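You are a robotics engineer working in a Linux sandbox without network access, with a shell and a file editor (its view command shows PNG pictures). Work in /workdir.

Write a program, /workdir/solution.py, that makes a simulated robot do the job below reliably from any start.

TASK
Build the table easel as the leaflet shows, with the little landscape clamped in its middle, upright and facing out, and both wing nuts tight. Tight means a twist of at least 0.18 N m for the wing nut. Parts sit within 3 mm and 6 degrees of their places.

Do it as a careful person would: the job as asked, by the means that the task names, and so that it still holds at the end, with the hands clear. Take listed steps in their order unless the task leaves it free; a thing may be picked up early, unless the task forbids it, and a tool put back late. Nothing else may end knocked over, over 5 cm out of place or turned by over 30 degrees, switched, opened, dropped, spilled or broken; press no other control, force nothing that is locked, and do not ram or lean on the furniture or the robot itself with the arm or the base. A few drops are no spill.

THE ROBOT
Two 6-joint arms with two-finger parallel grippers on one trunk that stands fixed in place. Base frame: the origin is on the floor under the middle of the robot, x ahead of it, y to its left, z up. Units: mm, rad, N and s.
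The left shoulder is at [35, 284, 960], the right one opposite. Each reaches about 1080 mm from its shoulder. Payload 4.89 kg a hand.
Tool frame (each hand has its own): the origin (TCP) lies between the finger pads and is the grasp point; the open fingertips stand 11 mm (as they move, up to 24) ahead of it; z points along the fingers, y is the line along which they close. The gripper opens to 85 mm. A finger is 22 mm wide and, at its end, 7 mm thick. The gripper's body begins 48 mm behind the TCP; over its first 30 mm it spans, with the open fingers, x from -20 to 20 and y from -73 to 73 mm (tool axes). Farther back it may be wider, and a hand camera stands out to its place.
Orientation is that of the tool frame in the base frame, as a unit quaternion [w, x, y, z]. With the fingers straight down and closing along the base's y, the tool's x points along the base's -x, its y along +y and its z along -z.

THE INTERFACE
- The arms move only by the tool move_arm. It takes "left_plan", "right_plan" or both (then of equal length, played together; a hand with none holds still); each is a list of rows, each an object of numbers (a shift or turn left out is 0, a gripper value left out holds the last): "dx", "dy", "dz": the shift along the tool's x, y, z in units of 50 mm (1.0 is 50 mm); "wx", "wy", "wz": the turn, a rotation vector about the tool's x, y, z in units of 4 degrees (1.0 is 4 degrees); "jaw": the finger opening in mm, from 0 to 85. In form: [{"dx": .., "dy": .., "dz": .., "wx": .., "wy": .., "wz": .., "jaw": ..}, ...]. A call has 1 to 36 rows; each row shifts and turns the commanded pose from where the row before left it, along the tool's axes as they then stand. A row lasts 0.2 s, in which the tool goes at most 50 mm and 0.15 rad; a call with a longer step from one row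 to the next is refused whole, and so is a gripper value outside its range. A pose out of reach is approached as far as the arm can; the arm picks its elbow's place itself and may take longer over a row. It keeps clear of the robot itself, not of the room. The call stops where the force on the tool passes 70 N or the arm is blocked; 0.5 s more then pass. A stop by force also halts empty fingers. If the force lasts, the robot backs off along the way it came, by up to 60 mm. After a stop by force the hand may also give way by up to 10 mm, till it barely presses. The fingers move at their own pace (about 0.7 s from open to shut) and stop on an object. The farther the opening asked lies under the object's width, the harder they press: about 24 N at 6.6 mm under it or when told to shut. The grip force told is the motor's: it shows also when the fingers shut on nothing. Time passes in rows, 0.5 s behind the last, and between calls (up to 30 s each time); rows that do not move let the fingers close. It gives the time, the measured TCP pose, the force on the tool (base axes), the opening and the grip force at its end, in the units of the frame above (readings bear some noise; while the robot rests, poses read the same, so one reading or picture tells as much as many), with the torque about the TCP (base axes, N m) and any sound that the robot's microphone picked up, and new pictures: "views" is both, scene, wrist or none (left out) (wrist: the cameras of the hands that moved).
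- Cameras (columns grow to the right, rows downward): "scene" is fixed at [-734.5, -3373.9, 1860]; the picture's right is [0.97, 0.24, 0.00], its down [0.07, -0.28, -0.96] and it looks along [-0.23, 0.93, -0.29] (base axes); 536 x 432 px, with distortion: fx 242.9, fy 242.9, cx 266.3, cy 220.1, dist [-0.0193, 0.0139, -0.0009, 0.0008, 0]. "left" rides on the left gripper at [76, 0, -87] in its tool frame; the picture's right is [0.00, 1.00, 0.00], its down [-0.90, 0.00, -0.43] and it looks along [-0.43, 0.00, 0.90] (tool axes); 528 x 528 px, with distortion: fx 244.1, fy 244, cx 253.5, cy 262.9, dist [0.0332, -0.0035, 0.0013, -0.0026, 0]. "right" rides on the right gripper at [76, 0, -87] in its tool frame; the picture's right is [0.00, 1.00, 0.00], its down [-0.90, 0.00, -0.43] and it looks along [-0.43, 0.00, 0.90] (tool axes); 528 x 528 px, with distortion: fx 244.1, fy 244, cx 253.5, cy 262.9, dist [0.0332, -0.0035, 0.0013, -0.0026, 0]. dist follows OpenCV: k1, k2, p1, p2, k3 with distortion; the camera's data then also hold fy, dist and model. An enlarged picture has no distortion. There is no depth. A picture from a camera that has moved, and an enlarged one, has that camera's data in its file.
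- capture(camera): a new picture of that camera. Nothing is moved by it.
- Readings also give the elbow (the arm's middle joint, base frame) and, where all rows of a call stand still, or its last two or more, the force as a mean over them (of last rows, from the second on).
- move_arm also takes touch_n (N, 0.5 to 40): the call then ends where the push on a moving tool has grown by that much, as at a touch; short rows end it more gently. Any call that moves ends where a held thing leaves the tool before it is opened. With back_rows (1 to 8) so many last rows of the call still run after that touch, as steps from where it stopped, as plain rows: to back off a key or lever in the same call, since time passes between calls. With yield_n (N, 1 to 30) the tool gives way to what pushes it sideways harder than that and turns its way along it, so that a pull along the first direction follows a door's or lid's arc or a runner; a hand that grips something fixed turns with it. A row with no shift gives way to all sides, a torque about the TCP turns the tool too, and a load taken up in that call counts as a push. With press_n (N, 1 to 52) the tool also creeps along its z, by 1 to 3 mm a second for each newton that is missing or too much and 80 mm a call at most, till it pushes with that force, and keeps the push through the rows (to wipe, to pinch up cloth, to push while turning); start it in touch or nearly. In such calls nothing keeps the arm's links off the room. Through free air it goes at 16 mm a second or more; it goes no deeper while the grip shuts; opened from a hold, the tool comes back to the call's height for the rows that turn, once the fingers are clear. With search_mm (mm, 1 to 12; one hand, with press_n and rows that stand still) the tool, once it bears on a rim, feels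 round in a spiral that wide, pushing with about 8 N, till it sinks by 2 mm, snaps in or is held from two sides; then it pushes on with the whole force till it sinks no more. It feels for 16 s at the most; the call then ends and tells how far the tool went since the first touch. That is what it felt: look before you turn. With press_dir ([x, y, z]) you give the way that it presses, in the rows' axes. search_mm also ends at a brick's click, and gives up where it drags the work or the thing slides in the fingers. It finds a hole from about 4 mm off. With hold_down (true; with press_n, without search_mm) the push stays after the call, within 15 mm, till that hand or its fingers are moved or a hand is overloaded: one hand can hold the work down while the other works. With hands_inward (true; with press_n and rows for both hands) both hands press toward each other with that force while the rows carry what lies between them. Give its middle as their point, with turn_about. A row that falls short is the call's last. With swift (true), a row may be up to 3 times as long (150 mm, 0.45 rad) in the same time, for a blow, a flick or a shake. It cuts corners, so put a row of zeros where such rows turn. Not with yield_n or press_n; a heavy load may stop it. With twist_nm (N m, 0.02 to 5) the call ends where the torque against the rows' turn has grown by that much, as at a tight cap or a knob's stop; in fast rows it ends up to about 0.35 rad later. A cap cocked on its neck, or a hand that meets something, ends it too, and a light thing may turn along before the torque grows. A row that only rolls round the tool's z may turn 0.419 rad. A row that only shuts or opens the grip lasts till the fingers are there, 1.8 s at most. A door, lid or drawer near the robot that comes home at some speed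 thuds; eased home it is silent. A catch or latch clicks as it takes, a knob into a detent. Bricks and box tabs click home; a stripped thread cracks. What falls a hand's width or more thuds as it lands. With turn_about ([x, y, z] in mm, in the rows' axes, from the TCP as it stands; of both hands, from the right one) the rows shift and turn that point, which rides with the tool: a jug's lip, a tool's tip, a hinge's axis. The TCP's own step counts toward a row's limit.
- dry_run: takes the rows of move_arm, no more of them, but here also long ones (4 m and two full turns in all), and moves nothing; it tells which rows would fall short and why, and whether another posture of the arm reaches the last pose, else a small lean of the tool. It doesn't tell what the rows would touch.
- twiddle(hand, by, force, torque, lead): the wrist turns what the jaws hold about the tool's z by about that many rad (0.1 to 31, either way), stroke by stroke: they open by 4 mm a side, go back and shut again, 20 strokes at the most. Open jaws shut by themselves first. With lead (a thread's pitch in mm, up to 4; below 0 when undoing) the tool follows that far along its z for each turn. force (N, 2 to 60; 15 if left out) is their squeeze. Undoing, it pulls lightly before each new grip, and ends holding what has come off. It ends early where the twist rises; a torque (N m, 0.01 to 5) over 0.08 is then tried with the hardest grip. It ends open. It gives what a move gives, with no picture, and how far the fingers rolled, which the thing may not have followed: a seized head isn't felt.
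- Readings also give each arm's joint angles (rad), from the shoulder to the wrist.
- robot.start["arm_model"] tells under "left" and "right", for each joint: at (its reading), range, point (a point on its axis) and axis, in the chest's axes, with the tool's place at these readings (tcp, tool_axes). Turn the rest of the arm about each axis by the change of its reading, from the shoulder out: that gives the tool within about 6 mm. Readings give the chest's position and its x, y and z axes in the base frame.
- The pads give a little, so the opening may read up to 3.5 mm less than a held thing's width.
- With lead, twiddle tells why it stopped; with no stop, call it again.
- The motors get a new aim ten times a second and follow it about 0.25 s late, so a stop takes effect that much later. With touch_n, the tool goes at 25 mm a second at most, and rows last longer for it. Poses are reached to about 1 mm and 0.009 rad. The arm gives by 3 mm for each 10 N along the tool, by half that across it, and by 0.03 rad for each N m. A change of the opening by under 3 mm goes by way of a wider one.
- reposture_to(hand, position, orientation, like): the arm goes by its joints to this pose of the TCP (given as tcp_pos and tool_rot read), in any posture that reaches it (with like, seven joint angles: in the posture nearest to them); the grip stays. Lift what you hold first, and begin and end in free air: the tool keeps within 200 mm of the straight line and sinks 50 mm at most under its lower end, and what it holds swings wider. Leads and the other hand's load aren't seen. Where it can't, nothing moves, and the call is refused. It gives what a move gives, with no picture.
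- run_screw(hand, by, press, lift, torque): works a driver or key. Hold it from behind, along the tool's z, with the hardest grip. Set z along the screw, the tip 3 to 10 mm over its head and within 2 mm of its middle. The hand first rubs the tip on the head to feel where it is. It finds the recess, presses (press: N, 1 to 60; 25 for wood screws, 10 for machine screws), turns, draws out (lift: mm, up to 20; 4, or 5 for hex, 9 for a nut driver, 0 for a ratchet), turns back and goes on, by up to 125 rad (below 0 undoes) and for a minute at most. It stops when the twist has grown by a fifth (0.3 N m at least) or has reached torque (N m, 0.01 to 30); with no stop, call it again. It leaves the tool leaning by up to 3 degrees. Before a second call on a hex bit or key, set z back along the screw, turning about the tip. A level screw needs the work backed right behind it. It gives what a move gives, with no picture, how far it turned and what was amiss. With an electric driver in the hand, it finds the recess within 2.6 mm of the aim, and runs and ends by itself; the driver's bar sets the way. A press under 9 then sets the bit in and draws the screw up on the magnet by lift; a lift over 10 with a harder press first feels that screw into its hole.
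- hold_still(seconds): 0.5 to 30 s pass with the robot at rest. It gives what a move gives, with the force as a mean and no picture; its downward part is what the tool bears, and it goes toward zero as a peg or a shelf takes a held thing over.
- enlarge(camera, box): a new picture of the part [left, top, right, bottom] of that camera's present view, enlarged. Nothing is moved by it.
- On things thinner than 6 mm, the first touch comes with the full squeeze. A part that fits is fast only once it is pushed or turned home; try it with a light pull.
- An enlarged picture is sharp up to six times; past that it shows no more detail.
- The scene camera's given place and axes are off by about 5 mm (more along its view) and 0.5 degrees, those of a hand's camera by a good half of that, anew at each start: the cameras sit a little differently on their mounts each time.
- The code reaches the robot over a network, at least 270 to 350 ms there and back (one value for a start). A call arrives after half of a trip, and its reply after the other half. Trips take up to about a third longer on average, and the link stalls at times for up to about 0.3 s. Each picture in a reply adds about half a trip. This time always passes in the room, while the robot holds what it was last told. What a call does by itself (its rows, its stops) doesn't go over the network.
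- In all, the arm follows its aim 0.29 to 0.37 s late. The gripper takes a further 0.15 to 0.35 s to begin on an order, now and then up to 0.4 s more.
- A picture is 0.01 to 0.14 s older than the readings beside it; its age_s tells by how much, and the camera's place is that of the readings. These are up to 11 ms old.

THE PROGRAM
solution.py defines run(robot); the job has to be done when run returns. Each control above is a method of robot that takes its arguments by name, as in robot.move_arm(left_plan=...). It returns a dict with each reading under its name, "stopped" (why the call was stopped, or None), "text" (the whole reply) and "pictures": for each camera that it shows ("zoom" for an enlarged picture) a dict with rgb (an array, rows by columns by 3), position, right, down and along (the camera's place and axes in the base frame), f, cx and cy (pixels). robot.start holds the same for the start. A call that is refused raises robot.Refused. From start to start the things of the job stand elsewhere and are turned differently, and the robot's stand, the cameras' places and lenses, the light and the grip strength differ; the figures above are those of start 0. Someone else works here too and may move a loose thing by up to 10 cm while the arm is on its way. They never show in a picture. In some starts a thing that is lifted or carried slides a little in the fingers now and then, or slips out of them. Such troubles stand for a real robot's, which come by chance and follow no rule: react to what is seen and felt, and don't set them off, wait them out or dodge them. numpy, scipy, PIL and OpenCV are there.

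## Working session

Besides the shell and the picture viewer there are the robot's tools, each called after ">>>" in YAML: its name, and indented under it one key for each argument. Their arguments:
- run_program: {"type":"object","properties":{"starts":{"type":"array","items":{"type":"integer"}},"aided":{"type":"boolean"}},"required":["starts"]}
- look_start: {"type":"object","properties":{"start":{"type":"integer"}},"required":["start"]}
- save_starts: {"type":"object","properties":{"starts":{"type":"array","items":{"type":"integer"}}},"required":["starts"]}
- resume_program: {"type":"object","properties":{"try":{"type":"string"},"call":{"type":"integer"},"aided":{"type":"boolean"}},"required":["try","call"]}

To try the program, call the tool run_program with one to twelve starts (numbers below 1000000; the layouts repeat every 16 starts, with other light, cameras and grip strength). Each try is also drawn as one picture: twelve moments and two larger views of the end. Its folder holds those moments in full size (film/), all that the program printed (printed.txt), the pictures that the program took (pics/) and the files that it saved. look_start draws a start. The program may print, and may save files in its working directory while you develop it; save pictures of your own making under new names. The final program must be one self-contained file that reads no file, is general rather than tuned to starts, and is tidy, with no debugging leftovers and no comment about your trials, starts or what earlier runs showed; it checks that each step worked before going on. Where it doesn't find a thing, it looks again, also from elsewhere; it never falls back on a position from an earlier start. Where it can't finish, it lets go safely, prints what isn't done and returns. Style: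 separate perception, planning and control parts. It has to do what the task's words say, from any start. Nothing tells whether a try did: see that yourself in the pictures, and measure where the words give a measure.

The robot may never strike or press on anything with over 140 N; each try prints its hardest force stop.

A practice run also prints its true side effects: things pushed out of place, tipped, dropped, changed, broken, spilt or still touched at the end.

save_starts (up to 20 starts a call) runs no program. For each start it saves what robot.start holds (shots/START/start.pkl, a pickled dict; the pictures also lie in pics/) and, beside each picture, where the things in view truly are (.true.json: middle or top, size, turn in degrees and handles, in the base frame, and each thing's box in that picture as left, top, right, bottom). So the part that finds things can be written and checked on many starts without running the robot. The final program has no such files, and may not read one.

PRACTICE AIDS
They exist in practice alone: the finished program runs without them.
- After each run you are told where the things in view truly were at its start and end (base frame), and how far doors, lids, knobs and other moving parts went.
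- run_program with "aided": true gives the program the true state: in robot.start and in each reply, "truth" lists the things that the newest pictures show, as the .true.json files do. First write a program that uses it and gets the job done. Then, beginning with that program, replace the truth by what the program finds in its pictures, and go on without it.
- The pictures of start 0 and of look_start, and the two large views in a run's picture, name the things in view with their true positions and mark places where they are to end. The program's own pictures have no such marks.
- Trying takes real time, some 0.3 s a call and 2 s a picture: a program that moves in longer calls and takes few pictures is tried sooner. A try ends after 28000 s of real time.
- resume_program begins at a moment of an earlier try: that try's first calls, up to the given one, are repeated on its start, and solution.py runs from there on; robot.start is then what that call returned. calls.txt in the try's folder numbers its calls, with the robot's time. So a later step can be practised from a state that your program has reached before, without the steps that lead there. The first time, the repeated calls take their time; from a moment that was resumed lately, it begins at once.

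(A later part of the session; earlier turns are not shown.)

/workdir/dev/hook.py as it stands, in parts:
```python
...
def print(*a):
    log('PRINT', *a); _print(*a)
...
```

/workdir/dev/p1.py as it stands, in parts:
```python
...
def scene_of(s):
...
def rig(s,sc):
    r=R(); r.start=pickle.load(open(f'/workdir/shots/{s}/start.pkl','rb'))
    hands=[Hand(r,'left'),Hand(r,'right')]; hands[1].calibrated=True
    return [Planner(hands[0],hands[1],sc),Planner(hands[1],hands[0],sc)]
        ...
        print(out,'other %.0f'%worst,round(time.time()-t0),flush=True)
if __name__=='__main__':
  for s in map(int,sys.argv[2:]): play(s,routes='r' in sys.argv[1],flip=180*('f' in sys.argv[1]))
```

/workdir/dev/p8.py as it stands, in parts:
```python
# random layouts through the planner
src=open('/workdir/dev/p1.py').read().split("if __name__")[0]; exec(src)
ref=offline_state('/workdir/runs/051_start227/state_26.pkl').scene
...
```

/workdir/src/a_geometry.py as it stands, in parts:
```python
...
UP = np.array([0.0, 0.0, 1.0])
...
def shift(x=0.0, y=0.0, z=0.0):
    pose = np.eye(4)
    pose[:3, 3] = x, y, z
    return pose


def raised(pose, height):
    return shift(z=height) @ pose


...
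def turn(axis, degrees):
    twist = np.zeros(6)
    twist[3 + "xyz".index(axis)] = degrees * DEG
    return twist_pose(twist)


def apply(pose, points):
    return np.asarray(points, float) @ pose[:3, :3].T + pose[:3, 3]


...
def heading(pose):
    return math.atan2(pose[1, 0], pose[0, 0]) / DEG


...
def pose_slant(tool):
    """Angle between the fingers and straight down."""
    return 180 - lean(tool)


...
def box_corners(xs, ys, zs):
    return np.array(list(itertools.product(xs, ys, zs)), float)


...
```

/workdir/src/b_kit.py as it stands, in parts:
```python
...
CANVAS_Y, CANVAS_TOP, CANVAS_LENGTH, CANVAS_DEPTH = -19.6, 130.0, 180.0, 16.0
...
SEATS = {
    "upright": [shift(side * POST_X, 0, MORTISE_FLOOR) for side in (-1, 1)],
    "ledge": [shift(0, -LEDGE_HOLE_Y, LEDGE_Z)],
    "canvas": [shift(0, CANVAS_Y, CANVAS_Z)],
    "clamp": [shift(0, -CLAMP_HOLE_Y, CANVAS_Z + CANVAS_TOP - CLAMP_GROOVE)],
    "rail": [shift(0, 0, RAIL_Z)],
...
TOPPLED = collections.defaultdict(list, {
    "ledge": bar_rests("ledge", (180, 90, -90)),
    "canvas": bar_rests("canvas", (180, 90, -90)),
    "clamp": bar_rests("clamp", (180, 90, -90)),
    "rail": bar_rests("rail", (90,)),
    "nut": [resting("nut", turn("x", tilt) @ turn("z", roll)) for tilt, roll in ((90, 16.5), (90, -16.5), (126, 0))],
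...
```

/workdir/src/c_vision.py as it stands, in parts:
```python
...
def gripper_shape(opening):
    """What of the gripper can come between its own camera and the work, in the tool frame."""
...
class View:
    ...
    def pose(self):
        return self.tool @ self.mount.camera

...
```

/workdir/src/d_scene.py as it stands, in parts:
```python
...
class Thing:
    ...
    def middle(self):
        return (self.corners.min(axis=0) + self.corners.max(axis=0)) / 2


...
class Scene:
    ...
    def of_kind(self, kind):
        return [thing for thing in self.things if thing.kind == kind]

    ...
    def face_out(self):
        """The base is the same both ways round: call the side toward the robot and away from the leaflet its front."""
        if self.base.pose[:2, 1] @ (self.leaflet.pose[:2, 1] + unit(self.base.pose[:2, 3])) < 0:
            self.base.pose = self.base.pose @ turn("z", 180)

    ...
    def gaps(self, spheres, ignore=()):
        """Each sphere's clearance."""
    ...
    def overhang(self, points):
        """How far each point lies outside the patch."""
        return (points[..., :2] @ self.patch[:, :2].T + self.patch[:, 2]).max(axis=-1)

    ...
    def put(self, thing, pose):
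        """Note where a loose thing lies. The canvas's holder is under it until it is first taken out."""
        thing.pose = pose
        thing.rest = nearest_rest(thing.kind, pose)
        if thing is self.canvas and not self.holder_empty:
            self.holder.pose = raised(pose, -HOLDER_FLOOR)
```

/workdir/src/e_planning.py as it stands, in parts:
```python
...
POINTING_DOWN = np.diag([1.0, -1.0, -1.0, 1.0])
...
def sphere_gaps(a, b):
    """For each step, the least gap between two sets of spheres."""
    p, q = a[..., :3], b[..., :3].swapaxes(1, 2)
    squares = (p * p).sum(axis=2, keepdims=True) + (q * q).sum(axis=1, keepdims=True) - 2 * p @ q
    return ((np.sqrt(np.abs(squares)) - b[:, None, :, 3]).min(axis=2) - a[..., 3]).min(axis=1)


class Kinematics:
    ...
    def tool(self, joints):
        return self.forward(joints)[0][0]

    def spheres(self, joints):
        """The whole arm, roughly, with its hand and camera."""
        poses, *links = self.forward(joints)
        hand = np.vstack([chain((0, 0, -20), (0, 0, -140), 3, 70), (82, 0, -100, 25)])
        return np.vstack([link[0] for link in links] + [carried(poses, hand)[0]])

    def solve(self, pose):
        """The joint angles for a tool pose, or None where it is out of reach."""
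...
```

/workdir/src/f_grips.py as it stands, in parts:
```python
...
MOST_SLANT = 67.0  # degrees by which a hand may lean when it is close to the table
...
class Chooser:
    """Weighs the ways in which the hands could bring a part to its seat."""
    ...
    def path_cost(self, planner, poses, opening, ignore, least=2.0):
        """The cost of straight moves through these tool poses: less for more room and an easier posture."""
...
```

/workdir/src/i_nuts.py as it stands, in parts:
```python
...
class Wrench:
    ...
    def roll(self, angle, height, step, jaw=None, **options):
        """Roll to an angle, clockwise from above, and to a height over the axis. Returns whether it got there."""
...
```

```bash
cd /workdir; export OMP_NUM_THREADS=1; cat > dev/hoist.py <<'E'
def nips():
    fingers = gripper_shape(0).corners
    fingers, found = fingers[fingers[:, 2] > -20], []
    for out, aside, yaw in itertools.product((20, 30, 45), (0, -25, 25, -45, 45), (-160, -110, -70, -20, 20, 70, 110, 160)):
        frame = turn("x", aside) @ turn("y", out) @ turn("z", yaw) @ POINTING_DOWN
        points = apply(frame, fingers)
        k, second = np.argsort(points[:, 0])[:2]
        height = points[k, 2] - points[:, 2].min() + 1.5
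        if fingers[k, 2] > 22 and height < 14 and pose_slant(frame) < MOST_SLANT:
            rise = max(height - 8, 0)
            found.append((rise + pose_slant(frame) / 15, shift(*(rise * UP - points[k])) @ frame, (out, aside, yaw, round(height, 1), round(points[second, 0] - points[k, 0], 1))))
    return sorted(found, key=first)
NIPS = nips()
def hoists(ch, thing, inset=16):
    sc = ch.scene; out = []
    for quarter in range(4):
        length, height = np.roll((179.4, 129.5), quarter)
        edge = shift(z=CANVAS_TOP / 2) @ turn("y", 90 * quarter) @ shift(z=height / 2 - inset)
        E = thing.pose @ edge
        end = shift(*thing.middle[:2], sc.table + height - inset) @ turn('z', heading(E))
        P = [shift(*E[:3, 3]) @ turn('z', heading(E)), raised(end, 12), end]
        for pls in (ch.planners, ch.planners[::-1]):
            sides = []
            for pl, yaw in zip(pls, (0, 180)):
                ok = []
                for cost, nip, d in NIPS:
                    hold = turn('z', yaw) @ shift(length / 2) @ nip
                    off = turn('z', yaw) @ shift(length / 2 + 10) @ nip
                    path = [raised(P[0] @ off, 40), P[0] @ off] + [p @ hold for p in P] + [end @ off]
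                    if any(pl.arm.solve(p) is None for p in path): continue
                    c = cost + ch.path_cost(pl, path, 0, [thing])
                    if c < math.inf: ok.append((c, [pl.arm.solve(p) for p in path], d))
                    if len(ok) > 11: break
                sides.append(ok)
                if not ok: break
            if len(sides) == 2:
                best = None
                for a, b in sorted(itertools.product(*sides), key=lambda ab: ab[0][0] + ab[1][0]):
                    gap = min(sphere_gaps(pls[0].arm.spheres(qa)[None], pls[1].arm.spheres(qb)[None])[0] for qa, qb in zip(a[1][::2], b[1][::2]))
                    if gap > 25: best = (a[0] + b[0], quarter, pls[0].hand.side, a[2], b[2], gap); break
                if best: out.append(best)
    return sorted(out)
E
cat > dev/u3.py <<'E'
src=open('/workdir/dev/p1.py').read().split("if __name__")[0]; exec(src); exec(open('/workdir/dev/hoist.py').read())
if sys.argv[1]=='n':
    for n in NIPS: print(round(n[0],1),tuple(map(float,n[2])),end='; ')
    sys.exit()
def setup(s):
    sc=scene_of(s); pl=rig(s,sc); ch=Chooser(sc,pl); sc.face_out(); sc.holder_empty=True
    for p in pl: p.hand.joints=p.PARKED; p.hand.aim=p.arm.tool(p.PARKED)
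    for kind in ('upright','ledge'):
        for t,seat in zip(sc.of_kind(kind),SEATS[kind]): t.pose,t.seat=sc.base.pose@seat,seat
    return sc,pl,ch
def flat(sc,r):
    while True:
        c=sc.base.middle[:2]+r.uniform(-350,350,2)
        if sc.overhang(c)>30: continue
        p=shift(*c,sc.table)@turn('z',r.uniform(0,360))@TOPPLED['canvas'][1+r.integers(2)]
        pts=apply(p,box_corners(np.linspace(-90,90,19),(0,),np.linspace(0,130,14)))
        if sc.gaps(np.c_[pts,0*pts[:,0]],[sc.canvas,'table']).min()>2: return p
if __name__=='__main__':
  for s in map(int,sys.argv[1:]):
    sc,pl,ch=setup(s); r=np.random.default_rng(s); o=[]; t=time.time()
    for k in range(6):
        sc.put(sc.canvas,flat(sc,r)); h=hoists(ch,sc.canvas)
        o.append('(%d,%d):%s'%(*sc.canvas.middle[:2],''.join(str(x[1]) for x in h) or '-'))
    print(s,*o,round(time.time()-t),flush=True)
E
python3 dev/u3.py n; echo; (python3 dev/u3.py 0 1 2 3 4 5 6 7 > /tmp/a.txt &  python3 dev/u3.py 8 9 10 11 12 13 14 15 > /tmp/b.txt; wait); cat /tmp/a.txt /tmp/b.txt
```

```text
7.4 (45.0, -25.0, -70.0, 12.1, 1.0); 7.4 (45.0, 25.0, 70.0, 12.1, 1.0); 7.4 (45.0, -25.0, 110.0, 12.1, 1.0); 7.4 (45.0, 25.0, -110.0, 12.1, 1.0); 9.8 (45.0, -45.0, -70.0, 13.8, 1.0); 9.8 (45.0, -45.0, 110.0, 13.8, 1.0); 9.8 (45.0, 45.0, -110.0, 13.8, 1.0); 9.8 (45.0, 45.0, 70.0, 13.8, 1.0); 
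0 (429,158):20 (501,125):0 (447,4):02 (444,-25):- (534,181):3 (558,-121):2 3
1 (397,113):- (488,215):- (441,-45):3 (515,-102):02 (448,-48):2 (516,200):- 3
2 (294,-508):- (276,-497):2 (254,-543):- (254,-454):- (345,-475):3 (317,-488):- 1
3 (302,-347):- (254,-399):- (335,-421):20 (262,-267):- (293,-373):- (316,-339):2 2
4 (519,167):02 (488,89):13 (528,62):102 (514,-104):301 (470,15):23 (552,-208):01 3
5 (388,83):2 (487,-78):02 (567,-201):1 (609,253):- (443,63):023 (486,207):2 3
6 (480,40):20 (447,0):3 (569,239):- (432,95):02 (431,100):3 (390,14):2 3
7 (528,-134):1 (445,115):- (375,-41):- (439,-4):023 (510,-138):0 (471,88):0 3
8 (396,-303):- (309,-286):- (300,-579):1 (267,-625):2 (257,-593):- (292,-521):3 2
9 (489,-52):1 (556,-183):1 (485,189):- (571,151):- (479,166):- (426,-21):- 3
10 (573,-116):1 (535,-181):13 (613,315):- (590,-131):0 (439,-54):3 (471,72):02 3
11 (188,-446):- (457,-224):- (202,-325):- (203,-358):- (190,-575):- (199,-470):- 2
12 (582,-131):13 (431,127):31 (564,-173):20 (621,327):- (478,128):- (535,-86):21 3
13 (530,239):- (377,115):13 (443,119):202 (469,-79):30 (480,69):02 (439,-10):02 3Traceback (most recent call last):
  File "/workdir/dev/u3.py", line 20, in <module>
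    sc,pl,ch=setup(s); r=np.random.default_rng(s); o=[]; t=time.time()
             ~~~~~^^^
  File "/workdir/dev/u3.py", line 6, in setup
    sc=scene_of(s); pl=rig(s,sc); ch=Chooser(sc,pl); sc.face_out(); sc.holder_empty=True
  File "<string>", line 9, in scene_of
  File "<string>", line 20, in load_survey
FileNotFoundError: [Errno 2] No such file or directory: '/workdir/data/s14.pkl'
```

```bash
cd /workdir; export OMP_NUM_THREADS=1; sed -i 's/fingers\[fingers\[:, 2\] > -20\]/fingers[fingers[:, 2] > 10]/; s/(20, 30, 45), (0, -25, 25, -45, 45), (-160, -110, -70, -20, 20, 70, 110, 160)/(15, 26, 48), (0, -20, 20, -40, 40, -55, 55), (-168, -102, -78, -12, 12, 78, 102, 168)/' dev/hoist.py;  python3 dev/u3.py n; echo; (python3 dev/u3.py 0 1 2 3 4 5 6 > /tmp/a.txt &  python3 dev/u3.py 7 8 9 10 11 12 13 > /tmp/b.txt; wait); cat /tmp/a.txt /tmp/b.txt
```

```text
1.0 (15.0, 0.0, -168.0, 7.8, 0.7); 1.0 (15.0, 0.0, -12.0, 7.8, 0.7); 1.0 (15.0, 0.0, 12.0, 7.8, 0.7); 1.0 (15.0, 0.0, 168.0, 7.8, 0.7); 2.0 (15.0, -20.0, -168.0, 8.3, 0.7); 2.0 (15.0, -20.0, 12.0, 8.3, 0.7); 2.0 (15.0, 20.0, -12.0, 8.3, 0.7); 2.0 (15.0, 20.0, 168.0, 8.3, 0.7); 3.5 (15.0, -40.0, -168.0, 8.7, 0.7); 3.5 (15.0, -40.0, 12.0, 8.7, 0.7); 3.5 (15.0, 40.0, -12.0, 8.7, 0.7); 3.5 (15.0, 40.0, 168.0, 8.7, 0.7); 4.2 (15.0, -20.0, -12.0, 10.6, 0.7); 4.2 (15.0, -20.0, 168.0, 10.6, 0.7); 4.2 (15.0, 20.0, -168.0, 10.6, 0.7); 4.2 (15.0, 20.0, 12.0, 10.6, 0.7); 5.2 (15.0, -55.0, -168.0, 9.4, 0.7); 5.2 (15.0, -55.0, 12.0, 9.4, 0.7); 5.2 (15.0, 55.0, -12.0, 9.4, 0.7); 5.2 (15.0, 55.0, 168.0, 9.4, 0.7); 5.9 (26.0, 0.0, -168.0, 12.2, 1.3); 5.9 (26.0, 0.0, -12.0, 12.2, 1.3); 5.9 (26.0, 0.0, 12.0, 12.2, 1.3); 5.9 (26.0, 0.0, 168.0, 12.2, 1.3); 6.1 (26.0, -20.0, -168.0, 11.9, 1.3); 6.1 (26.0, -20.0, 12.0, 11.9, 1.3); 6.1 (26.0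, 20.0, -12.0, 11.9, 1.3); 6.1 (26.0, 20.0, 168.0, 11.9, 1.3); 6.8 (26.0, -40.0, -168.0, 11.7, 1.3); 6.8 (26.0, -40.0, 12.0, 11.7, 1.3); 6.8 (26.0, 40.0, -12.0, 11.7, 1.3); 6.8 (26.0, 40.0, 168.0, 11.7, 1.3); 7.0 (15.0, -40.0, -12.0, 12.2, 0.7); 7.0 (15.0, -40.0, 168.0, 12.2, 0.7); 7.0 (15.0, 40.0, -168.0, 12.2, 0.7); 7.0 (15.0, 40.0, 12.0, 12.2, 0.7); 7.7 (26.0, -55.0, -168.0, 11.8, 1.3); 7.7 (26.0, -55.0, 12.0, 11.8, 1.3); 7.7 (26.0, 55.0, -12.0, 11.8, 1.3); 7.7 (26.0, 55.0, 168.0, 11.8, 1.3); 7.7 (48.0, -20.0, 102.0, 12.3, 1.4); 7.7 (48.0, 20.0, -102.0, 12.3, 1.4); 7.7 (48.0, -20.0, -78.0, 12.3, 1.4); 7.7 (48.0, 20.0, 78.0, 12.3, 1.4); 7.8 (48.0, -40.0, 102.0, 11.9, 1.4); 7.8 (48.0, 40.0, -102.0, 11.9, 1.4); 7.8 (48.0, -40.0, -78.0, 11.9, 1.4); 7.8 (48.0, 40.0, 78.0, 11.9, 1.4); 
0 (429,158):0021321 (501,125):0332 (447,4):01123320 (444,-25):0223031 (534,181):3011 (558,-121):21 14
1 (397,113):32311020 (488,215):12030 (441,-45):2312031 (515,-102):02320 (448,-48):32302011 (516,200):213 16
2 (294,-508):2 (276,-497):20 (254,-543):0 (254,-454):2 (345,-475):3 (317,-488):10 9
3 (302,-347):0 (254,-399):- (335,-421):02 (262,-267):22 (293,-373):02 (316,-339):20 8
4 (519,167):0231310 (488,89):1322013 (528,62):112200 (514,-104):02301132 (470,15):02302311 (552,-208):021133 12
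5 (388,83):13321020 (487,-78):01213023 (567,-201):123020 (609,253):210 (443,63):01332120 (486,207):1023 13
6 (480,40):0112302 (447,0):12231300 (569,239):13 (432,95):02330211 (431,100):32121300 (390,14):11233002 13
7 (528,-134):013123 (445,115):032131 (375,-41):01321302 (439,-4):02330112 (510,-138):1330202 (471,88):12102 14
8 (396,-303):13 (309,-286):3010 (300,-579):1 (267,-625):21 (257,-593):10 (292,-521):13 10
9 (489,-52):1130 (556,-183):10 (485,189):0213 (571,151):1 (479,166):0213231 (426,-21):1201203 13
10 (573,-116):012 (535,-181):013 (613,315):3 (590,-131):012 (439,-54):02031231 (471,72):033022 13
11 (188,-446):- (457,-224):20 (202,-325):- (203,-358):- (190,-575):- (199,-470):- 9
12 (582,-131):132 (431,127):031130 (564,-173):0123 (621,327):0 (478,128):0120 (535,-86):120230 13
13 (530,239):0213 (377,115):1302102 (443,119):23011320 (469,-79):1103032 (480,69):01202 (439,-10):01123320 13
```

```bash
cd /workdir; ls; diff -r src src_054 && echo same; wc -l src/*.py; cat mk.sh; cat dev/hoist.py
```

```text
__pycache__
data
dev
lg.sh
mk.sh
pics
runs
shots
solution.py
solution_035.py
solution_044.py
solution_054.py
src
src_033
src_034
src_040
src_044
src_045
src_050
src_054
src_lever
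start0
truth_tab.py
same
   184 src/a_geometry.py
   214 src/b_kit.py
   262 src/c_vision.py
   222 src/d_detect.py
   317 src/d_scene.py
   295 src/e_planning.py
   369 src/f_grips.py
   190 src/g_control.py
   309 src/h_looking.py
    96 src/i_nuts.py
   282 src/j_job.py
  2740 total
#!/bin/bash
# usage: mk.sh '{cfg json}'  -> dev build;  mk.sh final
cd /workdir
if [ "$1" = final ]; then cat src/*.py > solution.py; else echo "${1:-{\}}" > dev/cfg.json; cat src/*.py dev/hook.py > solution.py; fi
python3 -m pyflakes solution.py 2>/dev/null | head; python3 -m py_compile solution.py
def nips():
    fingers = gripper_shape(0).corners
    fingers, found = fingers[fingers[:, 2] > 10], []
    for out, aside, yaw in itertools.product((15, 26, 48), (0, -20, 20, -40, 40, -55, 55), (-168, -102, -78, -12, 12, 78, 102, 168)):
        frame = turn("x", aside) @ turn("y", out) @ turn("z", yaw) @ POINTING_DOWN
        points = apply(frame, fingers)
        k, second = np.argsort(points[:, 0])[:2]
        height = points[k, 2] - points[:, 2].min() + 1.5
        if fingers[k, 2] > 22 and height < 14 and pose_slant(frame) < MOST_SLANT:
            rise = max(height - 8, 0)
            found.append((rise + pose_slant(frame) / 15, shift(*(rise * UP - points[k])) @ frame, (out, aside, yaw, round(height, 1), round(points[second, 0] - points[k, 0], 1))))
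    return sorted(found, key=first)
NIPS = nips()
def hoists(ch, thing, inset=16):
    sc = ch.scene; out = []
    for quarter in range(4):
        length, height = np.roll((179.4, 129.5), quarter)
        edge = shift(z=CANVAS_TOP / 2) @ turn("y", 90 * quarter) @ shift(z=height / 2 - inset)
        E = thing.pose @ edge
        end = shift(*thing.middle[:2], sc.table + height - inset) @ turn('z', heading(E))
        P = [shift(*E[:3, 3]) @ turn('z', heading(E)), raised(end, 12), end]
        for pls in (ch.planners, ch.planners[::-1]):
            sides = []
            for pl, yaw in zip(pls, (0, 180)):
                ok = []
                for cost, nip, d in NIPS:
                    hold = turn('z', yaw) @ shift(length / 2) @ nip
                    off = turn('z', yaw) @ shift(length / 2 + 10) @ nip
                    path = [raised(P[0] @ off, 40), P[0] @ off] + [p @ hold for p in P] + [end @ off]
                    if any(pl.arm.solve(p) is None for p in path): continue
                    c = cost + ch.path_cost(pl, path, 0, [thing])
                    if c < math.inf: ok.append((c, [pl.arm.solve(p) for p in path], d))
                    if len(ok) > 11: break
                sides.append(ok)
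                if not ok: break
            if len(sides) == 2:
                best = None
                for a, b in sorted(itertools.product(*sides), key=lambda ab: ab[0][0] + ab[1][0]):
                    gap = min(sphere_gaps(pls[0].arm.spheres(qa)[None], pls[1].arm.spheres(qb)[None])[0] for qa, qb in zip(a[1][::2], b[1][::2]))
                    if gap > 25: best = (a[0] + b[0], quarter, pls[0].hand.side, a[2], b[2], gap); break
                if best: out.append(best)
    return sorted(out)
```

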